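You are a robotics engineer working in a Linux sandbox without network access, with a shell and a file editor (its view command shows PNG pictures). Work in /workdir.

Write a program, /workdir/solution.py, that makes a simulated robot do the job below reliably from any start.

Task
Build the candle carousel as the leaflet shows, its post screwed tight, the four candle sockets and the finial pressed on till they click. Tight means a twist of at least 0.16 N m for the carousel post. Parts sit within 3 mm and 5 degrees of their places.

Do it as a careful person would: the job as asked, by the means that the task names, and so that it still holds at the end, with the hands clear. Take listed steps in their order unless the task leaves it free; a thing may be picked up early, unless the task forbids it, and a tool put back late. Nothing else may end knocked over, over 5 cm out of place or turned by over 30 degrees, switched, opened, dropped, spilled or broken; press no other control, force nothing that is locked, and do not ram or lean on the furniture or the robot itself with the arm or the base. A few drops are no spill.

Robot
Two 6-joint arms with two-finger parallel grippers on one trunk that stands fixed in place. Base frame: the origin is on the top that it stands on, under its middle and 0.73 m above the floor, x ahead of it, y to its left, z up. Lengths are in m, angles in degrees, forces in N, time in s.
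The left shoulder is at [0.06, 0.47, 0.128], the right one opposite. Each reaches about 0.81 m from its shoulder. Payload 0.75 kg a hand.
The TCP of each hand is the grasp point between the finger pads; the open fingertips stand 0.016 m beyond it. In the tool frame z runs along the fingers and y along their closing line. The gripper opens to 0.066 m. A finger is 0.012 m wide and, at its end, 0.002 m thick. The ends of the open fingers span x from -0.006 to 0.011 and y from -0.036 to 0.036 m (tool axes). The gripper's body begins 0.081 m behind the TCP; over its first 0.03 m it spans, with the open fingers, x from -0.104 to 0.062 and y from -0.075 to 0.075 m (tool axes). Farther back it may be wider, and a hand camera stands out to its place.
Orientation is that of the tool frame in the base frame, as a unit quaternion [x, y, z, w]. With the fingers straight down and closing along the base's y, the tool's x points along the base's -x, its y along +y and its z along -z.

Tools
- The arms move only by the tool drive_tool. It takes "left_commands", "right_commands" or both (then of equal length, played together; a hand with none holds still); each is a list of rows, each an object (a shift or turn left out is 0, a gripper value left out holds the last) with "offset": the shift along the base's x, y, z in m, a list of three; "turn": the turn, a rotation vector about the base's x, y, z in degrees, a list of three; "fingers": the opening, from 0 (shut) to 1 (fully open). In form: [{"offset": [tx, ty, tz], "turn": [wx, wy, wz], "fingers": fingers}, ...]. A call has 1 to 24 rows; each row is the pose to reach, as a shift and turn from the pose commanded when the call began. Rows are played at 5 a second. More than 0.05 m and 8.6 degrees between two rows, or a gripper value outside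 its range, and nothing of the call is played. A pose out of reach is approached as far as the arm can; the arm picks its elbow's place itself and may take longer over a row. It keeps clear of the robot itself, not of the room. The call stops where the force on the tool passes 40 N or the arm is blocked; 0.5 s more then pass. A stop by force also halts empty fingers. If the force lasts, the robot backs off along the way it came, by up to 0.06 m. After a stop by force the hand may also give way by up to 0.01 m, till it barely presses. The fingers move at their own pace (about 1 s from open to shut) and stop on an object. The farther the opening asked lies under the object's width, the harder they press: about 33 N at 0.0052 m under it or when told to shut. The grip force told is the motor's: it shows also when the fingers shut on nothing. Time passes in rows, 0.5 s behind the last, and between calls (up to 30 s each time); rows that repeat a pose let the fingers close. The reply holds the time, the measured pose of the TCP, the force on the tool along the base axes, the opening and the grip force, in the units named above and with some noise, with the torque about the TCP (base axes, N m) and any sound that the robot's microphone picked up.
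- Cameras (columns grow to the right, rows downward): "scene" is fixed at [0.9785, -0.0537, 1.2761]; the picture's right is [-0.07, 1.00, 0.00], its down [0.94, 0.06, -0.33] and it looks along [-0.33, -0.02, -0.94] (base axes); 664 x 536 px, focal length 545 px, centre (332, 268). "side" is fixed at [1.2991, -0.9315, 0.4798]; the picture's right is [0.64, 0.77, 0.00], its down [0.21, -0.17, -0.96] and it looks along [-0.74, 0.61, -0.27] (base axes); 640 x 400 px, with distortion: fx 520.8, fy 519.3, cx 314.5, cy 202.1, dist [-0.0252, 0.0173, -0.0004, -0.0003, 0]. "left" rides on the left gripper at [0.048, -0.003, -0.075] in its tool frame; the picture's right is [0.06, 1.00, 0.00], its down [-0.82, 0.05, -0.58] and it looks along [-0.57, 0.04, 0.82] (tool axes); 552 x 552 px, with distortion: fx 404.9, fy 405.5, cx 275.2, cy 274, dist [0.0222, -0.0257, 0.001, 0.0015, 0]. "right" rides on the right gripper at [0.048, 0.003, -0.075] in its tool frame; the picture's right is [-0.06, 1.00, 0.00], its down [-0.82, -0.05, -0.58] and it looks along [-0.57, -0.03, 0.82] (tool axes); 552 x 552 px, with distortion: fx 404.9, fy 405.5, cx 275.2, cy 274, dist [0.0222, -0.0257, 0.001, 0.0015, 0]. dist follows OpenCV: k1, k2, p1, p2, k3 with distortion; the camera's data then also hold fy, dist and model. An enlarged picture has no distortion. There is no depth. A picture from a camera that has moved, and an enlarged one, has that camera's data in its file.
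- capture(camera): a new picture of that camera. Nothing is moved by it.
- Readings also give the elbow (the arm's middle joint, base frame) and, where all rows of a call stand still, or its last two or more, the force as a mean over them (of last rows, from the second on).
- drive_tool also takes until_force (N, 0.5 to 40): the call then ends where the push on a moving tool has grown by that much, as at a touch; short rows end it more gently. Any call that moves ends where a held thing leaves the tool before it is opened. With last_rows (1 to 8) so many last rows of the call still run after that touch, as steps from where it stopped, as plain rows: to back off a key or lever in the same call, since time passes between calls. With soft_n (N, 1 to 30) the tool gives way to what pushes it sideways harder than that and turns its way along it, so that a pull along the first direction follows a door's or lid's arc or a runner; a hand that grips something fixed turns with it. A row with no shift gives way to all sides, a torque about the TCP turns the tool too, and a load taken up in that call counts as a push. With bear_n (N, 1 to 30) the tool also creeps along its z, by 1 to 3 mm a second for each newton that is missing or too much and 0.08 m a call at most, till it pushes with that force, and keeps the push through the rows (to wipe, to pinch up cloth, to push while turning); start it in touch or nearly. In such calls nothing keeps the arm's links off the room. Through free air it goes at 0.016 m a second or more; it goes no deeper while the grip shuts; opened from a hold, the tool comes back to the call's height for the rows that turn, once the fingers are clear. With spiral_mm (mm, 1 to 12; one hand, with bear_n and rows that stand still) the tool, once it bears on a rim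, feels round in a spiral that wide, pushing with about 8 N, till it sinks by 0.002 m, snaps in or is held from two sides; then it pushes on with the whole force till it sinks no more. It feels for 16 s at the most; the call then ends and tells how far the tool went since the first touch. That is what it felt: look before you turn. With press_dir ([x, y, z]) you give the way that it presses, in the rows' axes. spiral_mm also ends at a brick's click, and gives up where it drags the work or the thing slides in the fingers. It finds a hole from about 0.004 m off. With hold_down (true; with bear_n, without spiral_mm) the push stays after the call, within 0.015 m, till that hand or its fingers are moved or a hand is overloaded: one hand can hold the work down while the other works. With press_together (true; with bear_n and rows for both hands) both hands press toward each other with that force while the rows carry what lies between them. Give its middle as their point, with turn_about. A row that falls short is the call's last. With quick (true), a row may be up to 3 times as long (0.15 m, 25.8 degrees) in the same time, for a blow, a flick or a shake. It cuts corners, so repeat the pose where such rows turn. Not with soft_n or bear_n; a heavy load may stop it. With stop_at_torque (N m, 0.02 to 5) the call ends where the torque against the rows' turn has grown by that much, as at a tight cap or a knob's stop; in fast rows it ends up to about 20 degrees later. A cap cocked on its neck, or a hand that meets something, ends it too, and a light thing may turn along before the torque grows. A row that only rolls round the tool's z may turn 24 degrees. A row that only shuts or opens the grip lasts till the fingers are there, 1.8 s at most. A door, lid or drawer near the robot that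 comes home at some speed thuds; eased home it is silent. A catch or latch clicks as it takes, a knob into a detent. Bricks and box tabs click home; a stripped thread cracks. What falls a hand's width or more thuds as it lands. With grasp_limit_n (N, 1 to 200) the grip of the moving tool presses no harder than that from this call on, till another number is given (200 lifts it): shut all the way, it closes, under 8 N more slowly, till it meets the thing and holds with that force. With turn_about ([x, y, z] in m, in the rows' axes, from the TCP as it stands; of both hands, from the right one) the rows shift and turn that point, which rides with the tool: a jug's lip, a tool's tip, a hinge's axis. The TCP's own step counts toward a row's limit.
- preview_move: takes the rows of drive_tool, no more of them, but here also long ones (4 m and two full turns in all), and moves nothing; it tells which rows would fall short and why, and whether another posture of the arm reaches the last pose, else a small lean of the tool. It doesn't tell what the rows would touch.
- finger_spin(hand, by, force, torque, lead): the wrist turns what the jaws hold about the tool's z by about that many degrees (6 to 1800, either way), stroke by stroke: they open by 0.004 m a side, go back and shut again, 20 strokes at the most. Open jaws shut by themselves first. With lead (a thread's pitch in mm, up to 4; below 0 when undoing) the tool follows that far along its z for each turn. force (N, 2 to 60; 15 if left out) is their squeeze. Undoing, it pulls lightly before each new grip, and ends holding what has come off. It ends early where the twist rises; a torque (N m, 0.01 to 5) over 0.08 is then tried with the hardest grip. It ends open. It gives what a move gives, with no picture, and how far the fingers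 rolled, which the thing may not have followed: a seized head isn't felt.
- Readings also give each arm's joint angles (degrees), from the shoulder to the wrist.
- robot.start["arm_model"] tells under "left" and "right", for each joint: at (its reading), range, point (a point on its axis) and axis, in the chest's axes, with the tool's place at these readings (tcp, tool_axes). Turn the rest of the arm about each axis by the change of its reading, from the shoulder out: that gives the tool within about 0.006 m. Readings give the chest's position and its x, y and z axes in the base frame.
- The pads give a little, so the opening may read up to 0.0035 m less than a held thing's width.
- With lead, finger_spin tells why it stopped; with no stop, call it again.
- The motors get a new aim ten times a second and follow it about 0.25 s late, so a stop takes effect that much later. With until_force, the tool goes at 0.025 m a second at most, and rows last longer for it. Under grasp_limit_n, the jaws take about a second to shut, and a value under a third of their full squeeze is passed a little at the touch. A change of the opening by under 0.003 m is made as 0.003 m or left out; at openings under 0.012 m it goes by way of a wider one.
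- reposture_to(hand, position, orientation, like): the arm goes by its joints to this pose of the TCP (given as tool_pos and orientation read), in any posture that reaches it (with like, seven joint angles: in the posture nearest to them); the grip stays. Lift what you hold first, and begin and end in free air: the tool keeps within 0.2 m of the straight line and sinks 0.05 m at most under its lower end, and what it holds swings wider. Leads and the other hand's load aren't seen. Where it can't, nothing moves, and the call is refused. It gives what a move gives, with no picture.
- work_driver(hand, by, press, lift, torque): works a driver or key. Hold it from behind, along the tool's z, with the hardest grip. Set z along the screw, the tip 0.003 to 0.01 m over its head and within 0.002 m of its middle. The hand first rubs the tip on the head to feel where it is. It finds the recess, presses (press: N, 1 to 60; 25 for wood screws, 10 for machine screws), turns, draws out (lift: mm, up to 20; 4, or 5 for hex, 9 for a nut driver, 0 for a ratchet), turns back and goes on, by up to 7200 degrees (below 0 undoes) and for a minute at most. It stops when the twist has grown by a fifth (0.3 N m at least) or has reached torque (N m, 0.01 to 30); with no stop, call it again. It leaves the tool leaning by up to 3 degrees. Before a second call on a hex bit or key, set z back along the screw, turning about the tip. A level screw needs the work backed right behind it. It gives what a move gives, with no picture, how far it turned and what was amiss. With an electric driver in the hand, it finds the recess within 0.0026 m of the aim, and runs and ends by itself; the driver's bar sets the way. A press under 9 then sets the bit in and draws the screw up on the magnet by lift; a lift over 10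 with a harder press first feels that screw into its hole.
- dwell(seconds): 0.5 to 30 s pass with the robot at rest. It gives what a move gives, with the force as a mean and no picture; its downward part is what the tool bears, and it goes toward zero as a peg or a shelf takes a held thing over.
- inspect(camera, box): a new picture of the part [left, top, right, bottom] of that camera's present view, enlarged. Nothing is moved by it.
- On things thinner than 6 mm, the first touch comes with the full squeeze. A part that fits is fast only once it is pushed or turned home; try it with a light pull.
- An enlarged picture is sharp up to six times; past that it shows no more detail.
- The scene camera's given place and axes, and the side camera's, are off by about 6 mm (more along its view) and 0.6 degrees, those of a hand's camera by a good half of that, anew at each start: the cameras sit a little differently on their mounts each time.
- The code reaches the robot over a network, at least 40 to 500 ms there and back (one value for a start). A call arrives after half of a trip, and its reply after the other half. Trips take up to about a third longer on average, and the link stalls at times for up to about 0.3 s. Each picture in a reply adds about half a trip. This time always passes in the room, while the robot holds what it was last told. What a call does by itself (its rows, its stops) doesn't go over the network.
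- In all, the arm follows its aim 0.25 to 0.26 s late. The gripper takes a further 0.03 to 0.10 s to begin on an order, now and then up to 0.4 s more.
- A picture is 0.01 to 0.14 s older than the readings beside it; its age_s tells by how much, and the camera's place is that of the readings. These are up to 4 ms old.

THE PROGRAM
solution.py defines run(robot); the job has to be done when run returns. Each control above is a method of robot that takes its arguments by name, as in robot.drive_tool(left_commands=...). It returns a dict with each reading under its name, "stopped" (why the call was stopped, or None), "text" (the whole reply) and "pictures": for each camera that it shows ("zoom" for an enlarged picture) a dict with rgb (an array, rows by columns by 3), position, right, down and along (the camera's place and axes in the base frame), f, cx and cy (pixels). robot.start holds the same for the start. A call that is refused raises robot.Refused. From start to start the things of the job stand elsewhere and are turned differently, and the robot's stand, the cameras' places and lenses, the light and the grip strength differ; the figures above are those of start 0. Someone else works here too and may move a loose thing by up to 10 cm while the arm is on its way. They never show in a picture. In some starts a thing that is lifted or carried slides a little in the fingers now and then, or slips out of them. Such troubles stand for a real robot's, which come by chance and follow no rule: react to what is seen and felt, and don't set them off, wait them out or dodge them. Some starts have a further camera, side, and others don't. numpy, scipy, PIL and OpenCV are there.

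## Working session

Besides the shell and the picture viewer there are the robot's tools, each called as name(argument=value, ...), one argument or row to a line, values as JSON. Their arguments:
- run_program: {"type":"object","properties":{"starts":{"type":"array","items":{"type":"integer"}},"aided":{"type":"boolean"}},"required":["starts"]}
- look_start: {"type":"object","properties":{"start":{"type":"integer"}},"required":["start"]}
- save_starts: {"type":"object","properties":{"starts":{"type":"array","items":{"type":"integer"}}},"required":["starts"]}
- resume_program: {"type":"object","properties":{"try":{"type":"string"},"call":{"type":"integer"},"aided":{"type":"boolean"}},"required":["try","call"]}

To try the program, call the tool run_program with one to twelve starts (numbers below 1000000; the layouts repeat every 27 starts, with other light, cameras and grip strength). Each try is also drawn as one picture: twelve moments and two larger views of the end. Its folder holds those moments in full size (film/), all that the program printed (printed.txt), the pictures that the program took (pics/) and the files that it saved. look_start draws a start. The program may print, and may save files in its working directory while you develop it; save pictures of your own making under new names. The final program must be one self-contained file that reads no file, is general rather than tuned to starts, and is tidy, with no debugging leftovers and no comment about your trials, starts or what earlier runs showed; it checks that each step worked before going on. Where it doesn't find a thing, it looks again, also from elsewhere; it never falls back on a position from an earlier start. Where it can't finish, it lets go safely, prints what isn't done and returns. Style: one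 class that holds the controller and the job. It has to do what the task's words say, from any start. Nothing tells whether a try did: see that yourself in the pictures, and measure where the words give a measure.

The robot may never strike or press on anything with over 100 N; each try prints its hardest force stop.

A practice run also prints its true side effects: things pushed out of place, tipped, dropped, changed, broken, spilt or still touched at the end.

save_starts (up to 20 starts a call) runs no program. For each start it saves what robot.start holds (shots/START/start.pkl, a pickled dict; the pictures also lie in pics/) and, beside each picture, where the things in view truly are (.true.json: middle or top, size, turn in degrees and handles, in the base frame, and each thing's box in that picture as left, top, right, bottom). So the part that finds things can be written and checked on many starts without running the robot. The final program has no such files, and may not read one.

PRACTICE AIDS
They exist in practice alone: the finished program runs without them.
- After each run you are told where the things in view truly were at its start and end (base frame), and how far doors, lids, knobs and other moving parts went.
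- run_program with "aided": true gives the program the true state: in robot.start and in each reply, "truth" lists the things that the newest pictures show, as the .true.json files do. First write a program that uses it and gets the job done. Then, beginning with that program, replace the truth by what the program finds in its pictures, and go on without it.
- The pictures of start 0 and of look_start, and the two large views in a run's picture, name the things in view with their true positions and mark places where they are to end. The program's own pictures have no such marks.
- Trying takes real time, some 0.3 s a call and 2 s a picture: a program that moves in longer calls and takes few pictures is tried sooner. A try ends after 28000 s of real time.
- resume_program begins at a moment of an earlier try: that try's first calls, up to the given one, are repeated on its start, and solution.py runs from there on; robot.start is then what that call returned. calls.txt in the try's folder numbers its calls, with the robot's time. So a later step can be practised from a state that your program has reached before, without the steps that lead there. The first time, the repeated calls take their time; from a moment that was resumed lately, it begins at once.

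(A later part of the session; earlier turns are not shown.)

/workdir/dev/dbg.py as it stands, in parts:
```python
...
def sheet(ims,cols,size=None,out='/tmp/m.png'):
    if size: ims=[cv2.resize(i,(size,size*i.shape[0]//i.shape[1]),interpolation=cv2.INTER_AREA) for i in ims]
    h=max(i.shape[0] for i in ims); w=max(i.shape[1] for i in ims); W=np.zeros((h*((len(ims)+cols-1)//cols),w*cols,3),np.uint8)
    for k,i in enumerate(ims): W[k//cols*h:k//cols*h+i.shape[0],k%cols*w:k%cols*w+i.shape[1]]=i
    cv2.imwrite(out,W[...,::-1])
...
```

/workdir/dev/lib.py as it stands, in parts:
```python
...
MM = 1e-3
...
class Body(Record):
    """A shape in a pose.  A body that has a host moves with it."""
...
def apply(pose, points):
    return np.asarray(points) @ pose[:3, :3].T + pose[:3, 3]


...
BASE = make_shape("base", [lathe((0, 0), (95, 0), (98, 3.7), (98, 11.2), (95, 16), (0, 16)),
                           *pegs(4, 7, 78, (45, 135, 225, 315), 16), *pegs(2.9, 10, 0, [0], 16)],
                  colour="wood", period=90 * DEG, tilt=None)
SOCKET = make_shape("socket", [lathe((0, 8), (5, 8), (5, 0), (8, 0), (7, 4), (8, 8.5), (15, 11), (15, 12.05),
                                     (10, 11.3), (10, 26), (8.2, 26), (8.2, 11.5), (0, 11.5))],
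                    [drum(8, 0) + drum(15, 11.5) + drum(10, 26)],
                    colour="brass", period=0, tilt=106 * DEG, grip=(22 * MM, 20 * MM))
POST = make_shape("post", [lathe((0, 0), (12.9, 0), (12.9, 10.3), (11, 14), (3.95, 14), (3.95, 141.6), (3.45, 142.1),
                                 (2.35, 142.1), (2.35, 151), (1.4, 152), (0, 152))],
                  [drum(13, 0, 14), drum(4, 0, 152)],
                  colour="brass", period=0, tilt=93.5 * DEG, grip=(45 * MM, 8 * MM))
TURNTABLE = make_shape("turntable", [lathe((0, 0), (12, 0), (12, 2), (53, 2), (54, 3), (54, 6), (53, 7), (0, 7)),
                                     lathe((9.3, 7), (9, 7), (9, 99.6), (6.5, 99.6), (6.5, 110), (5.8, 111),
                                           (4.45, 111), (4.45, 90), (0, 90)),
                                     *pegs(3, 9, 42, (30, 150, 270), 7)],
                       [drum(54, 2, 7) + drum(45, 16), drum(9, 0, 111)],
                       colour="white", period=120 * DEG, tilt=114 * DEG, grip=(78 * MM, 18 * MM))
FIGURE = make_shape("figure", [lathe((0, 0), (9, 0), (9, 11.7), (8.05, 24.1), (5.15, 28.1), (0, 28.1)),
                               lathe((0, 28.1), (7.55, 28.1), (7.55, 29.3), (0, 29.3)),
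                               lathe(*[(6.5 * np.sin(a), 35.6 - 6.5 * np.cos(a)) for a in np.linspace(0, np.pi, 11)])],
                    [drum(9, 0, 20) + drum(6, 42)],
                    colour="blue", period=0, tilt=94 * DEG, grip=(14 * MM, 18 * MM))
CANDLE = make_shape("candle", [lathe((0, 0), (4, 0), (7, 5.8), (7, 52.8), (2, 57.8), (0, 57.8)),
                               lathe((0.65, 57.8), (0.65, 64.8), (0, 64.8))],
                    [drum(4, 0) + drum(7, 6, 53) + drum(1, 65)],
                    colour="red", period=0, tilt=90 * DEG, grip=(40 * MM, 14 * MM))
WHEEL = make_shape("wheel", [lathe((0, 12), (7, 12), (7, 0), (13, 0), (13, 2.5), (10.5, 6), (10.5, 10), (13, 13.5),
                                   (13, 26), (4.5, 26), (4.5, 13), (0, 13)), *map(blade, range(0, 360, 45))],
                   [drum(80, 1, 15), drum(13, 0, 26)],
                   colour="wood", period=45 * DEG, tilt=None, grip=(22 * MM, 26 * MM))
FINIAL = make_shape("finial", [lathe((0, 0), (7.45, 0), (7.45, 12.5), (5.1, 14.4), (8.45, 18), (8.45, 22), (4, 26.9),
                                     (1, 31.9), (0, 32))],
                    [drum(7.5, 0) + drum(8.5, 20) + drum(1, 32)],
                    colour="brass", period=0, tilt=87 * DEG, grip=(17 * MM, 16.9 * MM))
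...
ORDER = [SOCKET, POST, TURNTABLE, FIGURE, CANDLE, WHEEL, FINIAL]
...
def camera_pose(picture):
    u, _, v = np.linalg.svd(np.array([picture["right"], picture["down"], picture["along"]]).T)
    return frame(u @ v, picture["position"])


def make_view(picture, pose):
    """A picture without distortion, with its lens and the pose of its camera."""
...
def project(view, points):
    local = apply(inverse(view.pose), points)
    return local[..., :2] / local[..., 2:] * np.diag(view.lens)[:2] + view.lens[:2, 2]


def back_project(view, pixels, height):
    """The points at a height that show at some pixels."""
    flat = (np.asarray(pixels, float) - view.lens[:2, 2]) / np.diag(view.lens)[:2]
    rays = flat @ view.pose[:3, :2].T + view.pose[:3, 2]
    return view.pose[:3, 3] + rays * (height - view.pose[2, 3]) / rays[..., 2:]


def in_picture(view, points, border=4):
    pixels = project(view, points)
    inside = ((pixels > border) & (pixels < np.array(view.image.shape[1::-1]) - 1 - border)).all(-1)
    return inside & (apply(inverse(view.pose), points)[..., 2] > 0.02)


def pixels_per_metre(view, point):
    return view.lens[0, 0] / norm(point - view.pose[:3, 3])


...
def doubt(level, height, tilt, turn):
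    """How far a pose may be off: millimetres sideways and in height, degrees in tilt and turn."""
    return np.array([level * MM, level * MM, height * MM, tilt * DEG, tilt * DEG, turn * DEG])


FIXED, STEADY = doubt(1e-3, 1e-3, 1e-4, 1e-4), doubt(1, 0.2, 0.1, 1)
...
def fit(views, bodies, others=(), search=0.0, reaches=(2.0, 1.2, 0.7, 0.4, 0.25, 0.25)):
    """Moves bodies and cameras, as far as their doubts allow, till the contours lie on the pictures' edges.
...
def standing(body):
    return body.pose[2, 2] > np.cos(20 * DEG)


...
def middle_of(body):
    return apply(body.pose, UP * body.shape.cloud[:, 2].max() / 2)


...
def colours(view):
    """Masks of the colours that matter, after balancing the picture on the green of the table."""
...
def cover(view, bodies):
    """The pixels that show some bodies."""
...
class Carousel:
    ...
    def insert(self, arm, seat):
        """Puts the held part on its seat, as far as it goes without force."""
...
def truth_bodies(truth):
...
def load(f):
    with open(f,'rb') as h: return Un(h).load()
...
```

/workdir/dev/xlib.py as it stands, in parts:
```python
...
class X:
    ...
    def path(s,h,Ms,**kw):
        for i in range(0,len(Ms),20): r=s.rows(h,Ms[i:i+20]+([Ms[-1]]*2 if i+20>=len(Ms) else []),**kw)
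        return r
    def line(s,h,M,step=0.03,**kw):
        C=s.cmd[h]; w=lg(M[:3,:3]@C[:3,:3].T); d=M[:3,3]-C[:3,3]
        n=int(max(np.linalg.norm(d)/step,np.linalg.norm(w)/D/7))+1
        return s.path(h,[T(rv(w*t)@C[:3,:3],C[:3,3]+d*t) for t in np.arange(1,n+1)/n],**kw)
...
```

resume_program(
  try="028_start2",
  call=918,
  aided=true,
)

```text
start 2: the program ran to its end; ended at 1964 s after 283 calls; force stops 0; side effects: none; picture: runs/029_start2/film.png
truly, at the start (base frame, m): carousel base middle [0.471, -0.05, 0.013], turned 154.0 degrees; carousel candle middle [0.65, -0.427, 0.04], turned 93.0 degrees; carousel candle middle [0.606, -0.429, 0.04], turned 93.0 degrees; carousel candle middle [0.562, -0.431, 0.04], turned 93.0 degrees; carousel candle middle [0.518, -0.433, 0.04], turned 93.0 degrees; carousel turntable middle [0.613, 0.27, 0.066], turned -15.0 degrees; choir figure middle [0.407, -0.451, 0.031], turned -14.0 degrees; choir figure middle [0.564, -0.395, 0.031], turned -117.0 degrees; choir figure middle [0.466, -0.357, 0.031], turned 10.0 degrees; carousel fan wheel middle [0.366, 0.282, 0.023], turned 87.0 degrees; carousel post middle [0.417, -0.272, 0.086], turned 93.0 degrees; candle socket middle [0.389, -0.329, 0.023], turned -163.0 degrees; candle socket middle [0.657, -0.295, 0.023], turned -148.0 degrees; candle socket middle [0.563, -0.334, 0.023], turned -163.0 degrees; candle socket middle [0.51, -0.342, 0.023], turned -95.0 degrees; carousel finial middle [0.616, 0.366, 0.018], turned 50.0 degrees
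truly, at the end (base frame, m): carousel base middle [0.468, -0.049, 0.013], turned 150.0 degrees; carousel candle middle [0.447, 0.026, 0.057], turned 116.0 degrees; carousel candle middle [0.393, -0.069, 0.057], turned 144.0 degrees; carousel candle middle [0.489, -0.124, 0.057], turned 131.0 degrees; carousel candle middle [0.544, -0.028, 0.057], turned 57.0 degrees; carousel turntable middle [0.468, -0.049, 0.086], turned -76.0 degrees; choir figure middle [0.498, -0.079, 0.058], turned 81.0 degrees; choir figure middle [0.48, -0.008, 0.058], turned 51.0 degrees; choir figure middle [0.428, -0.059, 0.058], turned 43.0 degrees; carousel fan wheel middle [0.468, -0.05, 0.143], turned 173.0 degrees; carousel post middle [0.468, -0.049, 0.092], turned 105.0 degrees; candle socket middle [0.488, -0.124, 0.029], turned -157.0 degrees; candle socket middle [0.448, 0.026, 0.03], turned -131.0 degrees; candle socket middle [0.393, -0.069, 0.03], turned -125.0 degrees; candle socket middle [0.544, -0.029, 0.03], turned -83.0 degrees; carousel finial middle [0.617, 0.365, 0.018], turned -24.0 degrees
Setback: the finial is not where it was
Setback: the finial is not where it was
Setback: the finial is not where it was
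Setback: the finial is not where it was
Setback: the finial is not where it was
Setback: the finial is not where it was
Setback: the finial is not where it was
Setback: the finial is not where it was
Setback: the finial is not where it was
Setback: the finial is not where it was
calls 1201 done 14 558s
```

```bash
cd /workdir; cut -c1-190 runs/029_start2/log.txt | head -75
```

```text
[918 0s] SURVEY c918 done 9
[919 4s] CHOOSE candle right lean10 c0.0 [ 606. -429.   11.]  -> seat [397. -67.  28.] 
[922 10s]   m106 tool 1.4mm 0.1d | cand 4.3mm 0.2d m0.94 vs(4.0 1.6 1.3 t0/0)
[924 12s]   m107 tool 0.5mm 0.0d | cand 0.5mm 0.2d m0.94 vs(3.7 1.5 1.7 t0/0)
[929 20s]   grip [ 0.3 -0.4  0.2  0.5  0.8 -0.1] w12.5 G29  vs(3.5 1.7 2.2 t1/0)
[931 26s]   grip [ 2.1  0.3 -0.4 -0.4  2.3  0.1] w12.5 G29  vs(2.4 1.6 0.6 t2/0)
[934 30s]   m108 tool 0.8mm 0.5d | base 0.1mm 0.0d m0.85 vs(4.8 1.7 0.3 t0/0 y-0) | cand 0.3mm 0.3d m0.70 vs(3.3 1.1 -0.4 t0/0)
[942 40s]   m109 tool 0.5mm 0.2d | base 0.0mm 0.0d m0.85 vs(4.8 1.6 0.3 t0/0 y-0) | cand 0.5mm 0.7d m0.76 vs(3.4 1.0 0.3 t1/0)
[958 84s]   lowered 12 calls [ 0.7  0.1  0.4  0.1 -0.2  0. ]
[960 86s]   m110 tool 0.9mm 0.4d | base 0.2mm 0.0d m0.82 vs(3.9 0.8 0.2 t0/0 y-0) | cand 0.9mm 1.5d m0.77 vs(3.9 1.5 -0.1 t1/0)
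[965 95s]   m111 tool 0.9mm 0.1d | base 0.1mm 0.0d m0.83 vs(3.9 0.8 0.2 t0/0 y-0) | cand 1.0mm 0.0d m0.77 vs(4.1 1.3 0.0 t1/0)
[965 95s]   sits [0.4 0.1 1.4]
[967 99s] SURVEY c967 done 10
[968 103s] CHOOSE candle right lean10 c0.0 [ 562. -431.   11.]  -> seat [ 493. -123.   28.] 
[971 108s]   m112 tool 1.3mm 0.1d | cand 4.5mm 0.3d m0.96 vs(4.2 1.5 1.2 t0/0)
[973 110s]   m113 tool 0.5mm 0.0d | cand 0.4mm 0.2d m0.94 vs(4.0 1.5 1.6 t0/0)
[979 117s]   grip [ 1.3 -0.2  0.   0.2  0.7 -0. ] w12.5 G29  vs(2.5 0.9 2.7 t1/0)
[981 122s]   grip [ 1.8  0.5 -0.5 -0.5  1.8  0.1] w12.5 G29  vs(3.0 1.7 0.9 t2/0)
[984 126s]   m114 tool 0.9mm 0.3d | base 0.0mm 0.1d m0.82 vs(3.8 0.7 0.2 t0/0 y-0) | cand 0.7mm 0.3d m0.84 vs(2.9 0.6 1.0 t0/0)
[990 133s]   m115 tool 0.3mm 0.1d | base 0.0mm 0.0d m0.82 vs(3.9 0.7 0.3 t0/0 y-0) | cand 0.1mm 0.2d m0.76 vs(2.4 0.9 1.7 t0/0)
[995 147s]   lowered 5 calls [ 0.4  0.3 -0.  -0.1  0.  -0.1]
[997 149s]   m116 tool 0.6mm 0.3d | base 0.0mm 0.0d m0.83 vs(3.9 0.8 0.3 t0/0 y-0) | cand 0.3mm 1.0d m0.83 vs(4.3 0.7 1.4 t1/0)
[1002 157s]   m117 tool 1.0mm 0.1d | base 0.0mm 0.0d m0.81 vs(3.9 0.8 0.3 t0/0 y-0) | cand 0.8mm 0.5d m0.82 vs(4.7 0.8 0.1 t0/0)
[1002 157s]   sits [ 0.8 -0.2  0.7]
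[1004 162s] SURVEY c1004 done 11
[1005 164s] CHOOSE candle right lean35 c0.1 [ 650. -427.   11.]  -> seat [453.  28.  28.] 
[1008 170s]   m118 tool 1.7mm 0.2d | cand 5.4mm 0.5d m0.93 vs(5.3 1.2 1.4 t0/0)
[1010 172s]   m119 tool 0.4mm 0.0d | cand 0.4mm 0.5d m0.91 vs(4.7 1.3 1.7 t0/0)
[1014 177s]   grip [ 1.   0.1 -1.3 -0.2  0.2  0.2] w12.5 G29  vs(3.0 1.5 3.1 t1/0)
[1017 187s]   grip [-0.4 -0.   0.5 -0.  -0.   0. ] w12.5 G29  vs(4.5 2.8 -0.7 t0/0)
[1020 190s]   m120 tool 1.5mm 0.5d | base 0.1mm 0.0d m0.79 vs(3.9 0.8 0.2 t0/0 y-0) | cand 2.2mm 2.4d m0.71 vs(5.1 1.4 0.3 t2/0)
[1025 197s]   m121 tool 0.3mm 0.1d | base 0.0mm 0.0d m0.80 vs(3.9 0.8 0.1 t0/0 y-0) | cand 0.2mm 0.3d m0.68 vs(5.7 1.1 1.0 t0/0)
[1033 217s]   lowered 8 calls [ 1.  -0.3  1.1  0.1  0.  -0.1]
[1035 219s]   m122 tool 0.7mm 0.3d | base 0.1mm 0.1d m0.77 vs(3.8 0.7 0.1 t0/0 y-0) | cand 1.0mm 0.8d m0.80 vs(5.2 0.9 1.1 t1/0)
[1040 230s]   m123 tool 0.6mm 0.1d | base 0.0mm 0.0d m0.77 vs(3.8 0.7 0.1 t0/0 y-0) | cand 1.0mm 2.0d m0.85 vs(4.9 1.2 1.0 t2/0)
[1040 230s]   sits [0.3 0.9 1.4]
[1042 236s] SURVEY c1042 done 12
[1043 237s] CHOOSE candle right lean45 c1.4 [ 518. -433.   11.]  -> seat [548. -27.  28.] 
[1047 245s]   m124 tool 1.4mm 0.2d | cand 4.3mm 0.3d m0.91 vs(2.5 3.4 1.2 t0/0)
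[1049 247s]   m125 tool 0.5mm 0.0d | cand 0.5mm 0.1d m0.90 vs(2.6 3.0 1.5 t0/0)
[1053 253s]   grip [ 0.6 -0.2 -0.7  0.1  0.7 -0.1] w12.5 G29  vs(2.6 2.6 2.2 t1/0)
[1055 258s]   grip [-0.8 -0.   0.6 -0.  -1.1  0. ] w12.5 G29  vs(4.4 3.3 1.2 t1/0)
[1058 262s]   m126 tool 1.9mm 0.8d | base 0.1mm 0.0d m0.77 vs(3.8 0.7 0.2 t0/0 y-0) | cand 1.5mm 0.5d m0.75 vs(4.1 0.6 1.5 t0/0)
[1066 276s]   m127 tool 0.4mm 0.2d | base 0.1mm 0.0d m0.78 vs(3.8 0.7 0.3 t0/0 y-0) | cand 0.4mm 0.4d m0.73 vs(4.6 1.5 1.9 t1/0)
[1079 313s]   lowered 11 calls [ 0.2 -0.   0.7  0.2 -0.  -0.1]
[1081 315s]   m128 tool 1.1mm 0.4d | base 0.6mm 0.2d m0.79 vs(4.5 1.3 0.4 t0/0 y-0) | cand 0.9mm 0.1d m0.86 vs(4.1 1.6 1.2 t0/0)
[1086 325s]   m129 tool 1.0mm 0.1d | base 0.0mm 0.0d m0.78 vs(4.5 1.3 0.4 t0/0 y-0) | cand 1.5mm 1.2d m0.87 vs(4.0 1.0 1.2 t1/0)
[1086 325s]   sits [0.3 0.7 1.1]
[1088 330s] SURVEY c1088 done 13
[1089 332s] CHOOSE wheel left lean40 c1.4 [366. 282.  10.]  -> seat [472. -48. 130.] 
[1093 341s]   m130 tool 0.6mm 0.1d | whee 4.0mm 0.3d m0.80 vs(4.0 -0.5 0.5 t0/0 y0)
[1095 344s]   m131 tool 0.1mm 0.0d | whee 0.1mm 0.1d m0.83 vs(4.0 -0.6 0.4 t0/0 y0)
[1099 351s]   grip [-0.6  1.   0.1  0.2  0.1  0.1] w24.4 G29  vs(4.0 -1.2 -0.4 t0/0 y-0)
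[1102 361s]   grip [ 0.1 -0.1 -0.1  0.2  0.   0.1] w24.4 G29  vs(5.0 -0.1 -1.4 t0/0 y0)
[1105 365s]   m132 tool 2.3mm 0.1d | base 0.1mm 0.0d m0.80 vs(4.4 1.3 0.3 t0/0 y-0) | whee 2.3mm 0.2d m0.83 vs(3.4 1.0 -0.1 t0/0 y-0)
[1109 370s]   m133 tool 0.3mm 0.1d | base 0.1mm 0.0d m0.79 vs(4.4 1.3 0.2 t0/0 y-0) | whee 0.3mm 0.2d m0.83 vs(3.0 1.0 -0.8 t0/0 y-0)
[1124 402s]   lowered 15 calls [-0.4 -0.1 -0.1 -0.3  0.1 -0. ]
[1126 405s]   m134 tool 1.4mm 0.4d | base 0.1mm 0.0d m0.79 vs(4.4 1.2 0.2 t0/0 y-0) | whee 1.1mm 0.2d m0.81 vs(3.3 1.2 0.4 t0/0 y-0)
[1131 414s]   m135 tool 0.6mm 0.2d | base 0.1mm 0.0d m0.77 vs(4.4 1.2 0.1 t0/0 y-0) | whee 0.2mm 0.3d m0.84 vs(4.2 1.4 0.2 t0/0 y-0)
[1131 414s]   sits [0.7 0.5 0.1]
[1133 420s] SURVEY c1133 done 14
[1134 421s] CHOOSE finial left lean50 c1.2 [623. 380.  17.] LYING -> seat [472. -48. 158.] 
[1138 428s]   m136 tool 0.1mm 0.0d | fini 2.2mm 0.9d m0.39 vs(0.6 2.1 -0.3 t88/87)
[1138 428s] SETBACK the finial is not where it was
[1140 434s] SURVEY c1140 done 14
[1141 435s] CHOOSE finial left lean50 c1.2 [623. 380.  17.] LYING -> seat [472. -48. 158.] 
[1145 442s]   m137 tool 0.1mm 0.0d | fini 2.1mm 0.9d m0.36 vs(0.6 2.0 -0.3 t88/87)
[1145 442s] SETBACK the finial is not where it was
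[1147 448s] SURVEY c1147 done 14
[1148 449s] CHOOSE finial left lean50 c1.2 [623. 380.  17.] LYING -> seat [472. -48. 158.] 
[1152 457s]   m138 tool 0.1mm 0.0d | fini 2.3mm 1.1d m0.38 vs(0.4 2.2 -0.3 t88/87)
[1152 457s] SETBACK the finial is not where it was
[1154 462s] SURVEY c1154 done 14
[1155 464s] CHOOSE finial left lean50 c1.2 [623. 380.  17.] LYING -> seat [472. -48. 158.] 
[1159 471s]   m139 tool 0.1mm 0.0d | fini 2.0mm 0.8d m0.37 vs(0.6 1.9 -0.1 t88/87)
```

View /workdir/runs/029_start2/film.png

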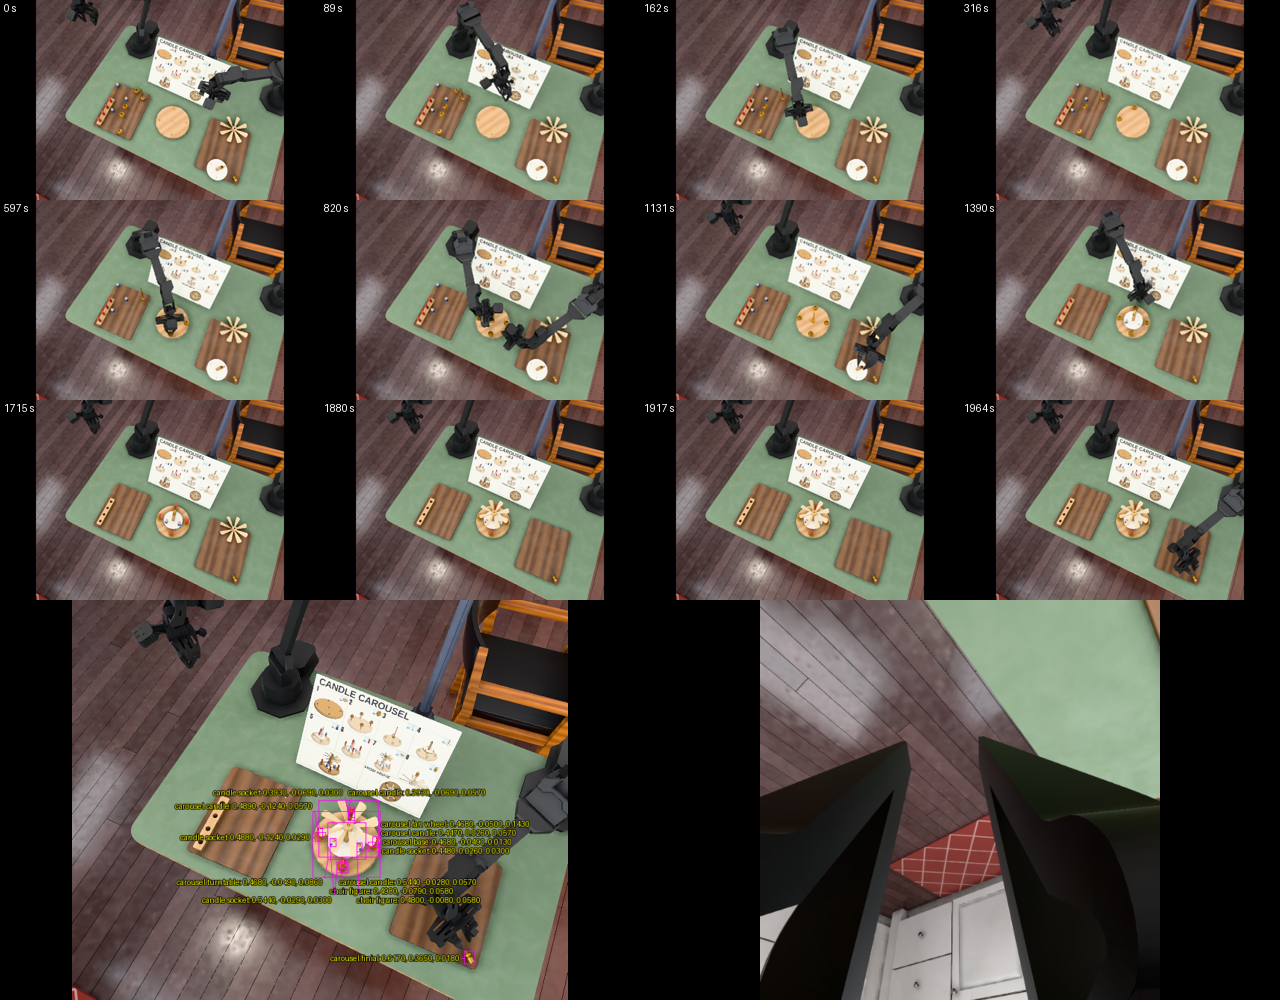

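```bash
cd /workdir/dev; cat e17.py; cat > t_spot.py <<'E'
import sys,pickle,time
from lib import *
from dbg import draw,sheet,label
ALL=[BASE,*ORDER]
def data(s):
    if os.path.exists(f'runs/027_start{s}'):
        log=load(f'runs/027_start{s}/log.pkl'); V=[v for v,t in log]; T=log[0][1]
        for v in V: v.image=v.image.astype(np.float32)
    else:
        log=pickle.load(open(f'runs/010_start{s}/log.pkl','rb')); T=log[0]['truth']; p=log[0]['pictures']['scene']
        V=[make_view(p,camera_pose(p))]+[make_view(r['pictures']['zoom'],camera_pose(p)) for r in log[1:]]
    B=truth_bodies(T); v=V[0]; v.doubt=doubt(6,10,.6,.6); big=[Body(b.shape,b.pose) for b in B if b.shape in(BASE,TURNTABLE,WHEEL,POST)]
    for b in big: b.doubt=FIXED
    fit([v],big,search=.03,reaches=(8,6,4,3,2)); v.doubt=FIXED
    for w in V: w.pose=v.pose; w.hands=[]
    return V,B
def crop(v,b,N=150,half=28,z=None):
    P=middle_of(b); u=project(v,P); z=N/(2*max(half,b.shape.height*600)*MM*pixels_per_metre(v,P)); A=np.array([[z,0,N/2-z*u[0]],[0,z,N/2-z*u[1]]])
    return A,lambda im:cv2.warpAffine(im,A,(N,N),flags=cv2.INTER_LINEAR)
def best_view(V,b):
    ok=[v for v in V if in_picture(v,apply(b.pose,b.shape.cloud),8).all()]
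    return max(ok,key=lambda v:v.lens[0,0]) if ok else None
S27=(2,5,7,9,12,13); S10=(0,1,3,4,8,11,15,16)
E
cat > /tmp/a.py <<'E'
import sys; sys.path.insert(0,'/workdir/dev')
from t_spot import *
ims=[]
C={'table':(0,110,0),'board':(90,60,40),'wood':(230,200,150),'white':(255,255,255),'brass':(255,200,0),'red':(255,0,0),'blue':(0,80,255)}
for s in S27:
    V,B=data(s); row=[]; row2=[]
    pick=sorted([b for b in B if b.shape is SOCKET],key=standing)[:3]+[b for b in B if b.shape in(FINIAL,POST)]+sorted([b for b in B if b.shape is FIGURE],key=standing)[:2]+[b for b in B if b.shape is CANDLE][:1]+[b for b in B if b.shape is WHEEL]
    for b in pick:
        v=best_view(V,b); A,f=crop(v,b,120); M=colours(v); im=np.zeros(v.image.shape,np.uint8)
        for k,c in C.items(): im[M[k]]=c
        ims.append(np.vstack([f(v.image.astype(np.uint8)),f(im)]))
sheet(ims,9)
E
python /tmp/a.py
```

```text
def run(robot):
    c=Dev(robot); log=[]
    for arm in c.arms.values(): c.park(arm)
    print('G',[c.set_fingers(arm,0)[arm.side+'_grasp_force'] for arm in c.arms.values()])
    def keep(v): log.append((slim(v),c.robot.pic['truth']))
    keep(c.scene_view()); B=truth_bodies(log[0][1])
    for y in (-.35,.03,.41): keep(c.scene_view(np.array(box((.32,.74),(y-.25,y+.25),(0,)))))
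    todo=[middle_of(b) for b in B if b.shape not in (BASE,WHEEL,TURNTABLE)]
    while todo:
        near=[p for p in todo if abs(p[0]-todo[0][0])<.11 and abs(p[1]-todo[0][1])<.15]; m=(np.max(near,0)+np.min(near,0))/2
        m=todo[0]+np.clip(m-todo[0],[-.05,-.07,0],[.05,.07,0]); v=c.scene_view(np.array([m,m+.001])); keep(v)
        todo=[p for p in todo[1:] if not in_picture(v,p,110)]
    dump(log,'log.pkl'); print(len(log))
```

View /tmp/m.png

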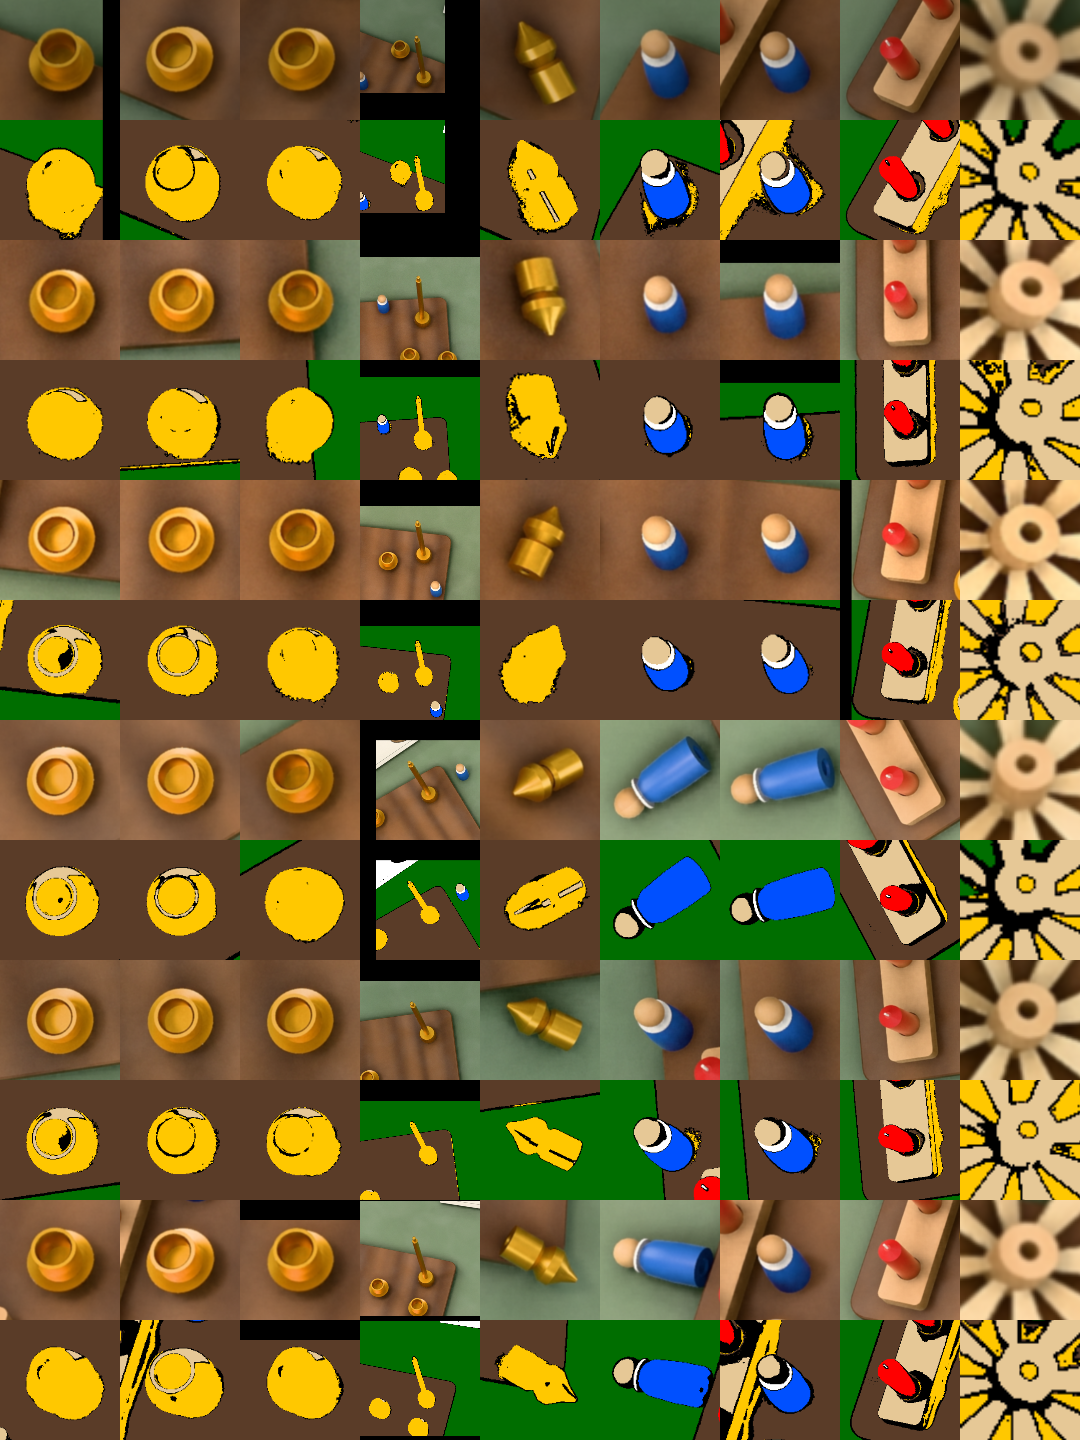

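```bash
cd /workdir/dev; cat > /tmp/a.py <<'E'
import sys; sys.path.insert(0,'/workdir/dev')
from t_spot import *
def gain(v):
    r,g,b=cv2.split(v.image); t=(g>1.06*r)&(g>1.06*b)&(g>1.15*np.minimum(r,b)); return np.array([110,140,108])/np.median(v.image[t],0),t.mean()
P=[];N=[];W=[]
for s in S27+S10:
    V,B=data(s); G=gain(V[0])[0]
    # exposure of zooms against the whole
    out=[]
    for v in V[1:]:
        pts=back_project(v,np.array(list(itertools.product(range(30,v.image.shape[1],40),range(30,v.image.shape[0],40)))),0); u=project(V[0],pts).round().astype(int); w=project(v,pts).round().astype(int)
        out.append(np.median(v.image[w[:,1],w[:,0],1]/V[0].image[u[:,1],u[:,0],1]))
    print(s,G,np.array(out))
    for v in V[1:]:
        hsv=cv2.cvtColor((v.image*gain(v)[0]/255 if gain(v)[1]>.02 else v.image*G/255).astype(np.float32),cv2.COLOR_RGB2HSV)
        br=cover(v,[b for b in B if b.shape in(SOCKET,POST) and standing(b)]); k=int(v.lens[0,0]/250)*2+1
        inner=cv2.erode(br.astype(np.uint8),np.ones((k//2+5,k//2+5)))>0
        allb=cv2.dilate(cover(v,[b for b in B if b.shape.colour=='brass' or b.shape is TURNTABLE]).astype(np.uint8),np.ones((k*2,k*2)))>0
        pts=back_project(v,np.indices(v.image.shape[:2])[::-1].transpose(1,2,0),0.01); area=(pts[...,0]>.33)&(pts[...,0]<.68)&(abs(pts[...,1])<.5)
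        P.append(hsv[inner]); N.append(hsv[area&~allb&~br|area&~inner&~cv2.dilate(br.astype(np.uint8),np.ones((k//2+1,)*2)).astype(bool)&~cv2.dilate(cover(v,[b for b in B if b.shape in(FINIAL,TURNTABLE) or not standing(b)]).astype(np.uint8),np.ones((3*k,3*k))).astype(bool)][::5])
P=np.vstack(P);N=np.vstack(N); ims=[]
for j,rng in ((1,(0,1)),(2,(0,1.2))):
    im=np.zeros((400,480,3),np.uint8)
    for c,D in ((0,P),(2,N)):
        H=np.histogram2d(D[:,j],D[:,0],(100,120),(rng,(10,70)))[0]; im[...,c]=cv2.resize((np.log1p(H)/np.log1p(H.max())*255).astype(np.uint8),(480,400),interpolation=cv2.INTER_NEAREST)
    im[...,1]=im[...,2]//2
    for h in range(10,70,10): cv2.line(im,((h-10)*8,0),((h-10)*8,400),(90,90,90)); cv2.putText(im,str(h),((h-10)*8+2,395),0,.4,(255,255,255))
    for y in np.arange(0,rng[1],.2): cv2.line(im,(0,int(y/rng[1]*400)),(480,int(y/rng[1]*400)),(90,90,90)); cv2.putText(im,'%.1f'%y,(2,int(y/rng[1]*400)+12),0,.4,(255,255,255))
    ims.append(im)
sheet(ims,2)
E
python /tmp/a.py
```

```text
2 [0.96 1.04 1.03] [0.9  0.87 0.85 0.85 0.84 0.84 0.83 0.83 0.86 0.89]
5 [0.76 0.84 0.83] [0.85 0.81 0.86 0.85 0.84 0.86 0.85]
7 [0.72 0.82 0.86] [0.87 0.84 0.89 0.87 0.86 0.88 0.9 ]
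9 [0.78 0.87 0.87] [0.94 0.9  0.95 0.95 0.94 0.95 0.93 0.94 0.95 0.93 0.95]
12 [0.92 0.99 0.99] [0.99 0.96 0.96 0.98 0.96 0.96 0.96 0.97 0.95]
13 [0.82 0.92 0.9 ] [0.94 0.92 0.95 0.95 0.95 0.95 0.95 0.96]
0 [0.8  0.86 0.82] [0.89 0.84 0.86]
1 [0.89 0.95 0.96] [0.92 0.88 0.93]
3 [0.77 0.82 0.78] [0.88 0.83 0.84]
4 [0.75 0.83 0.8 ] [0.87 0.86 0.91]
8 [0.84 0.91 0.89] [0.87 0.82 0.86]
11 [0.65 0.7  0.68] [0.84 0.83 0.85]
15 [0.89 0.95 0.91] [0.95 0.9  0.94]
16 [0.74 0.81 0.78] [0.87 0.81 0.83]
```

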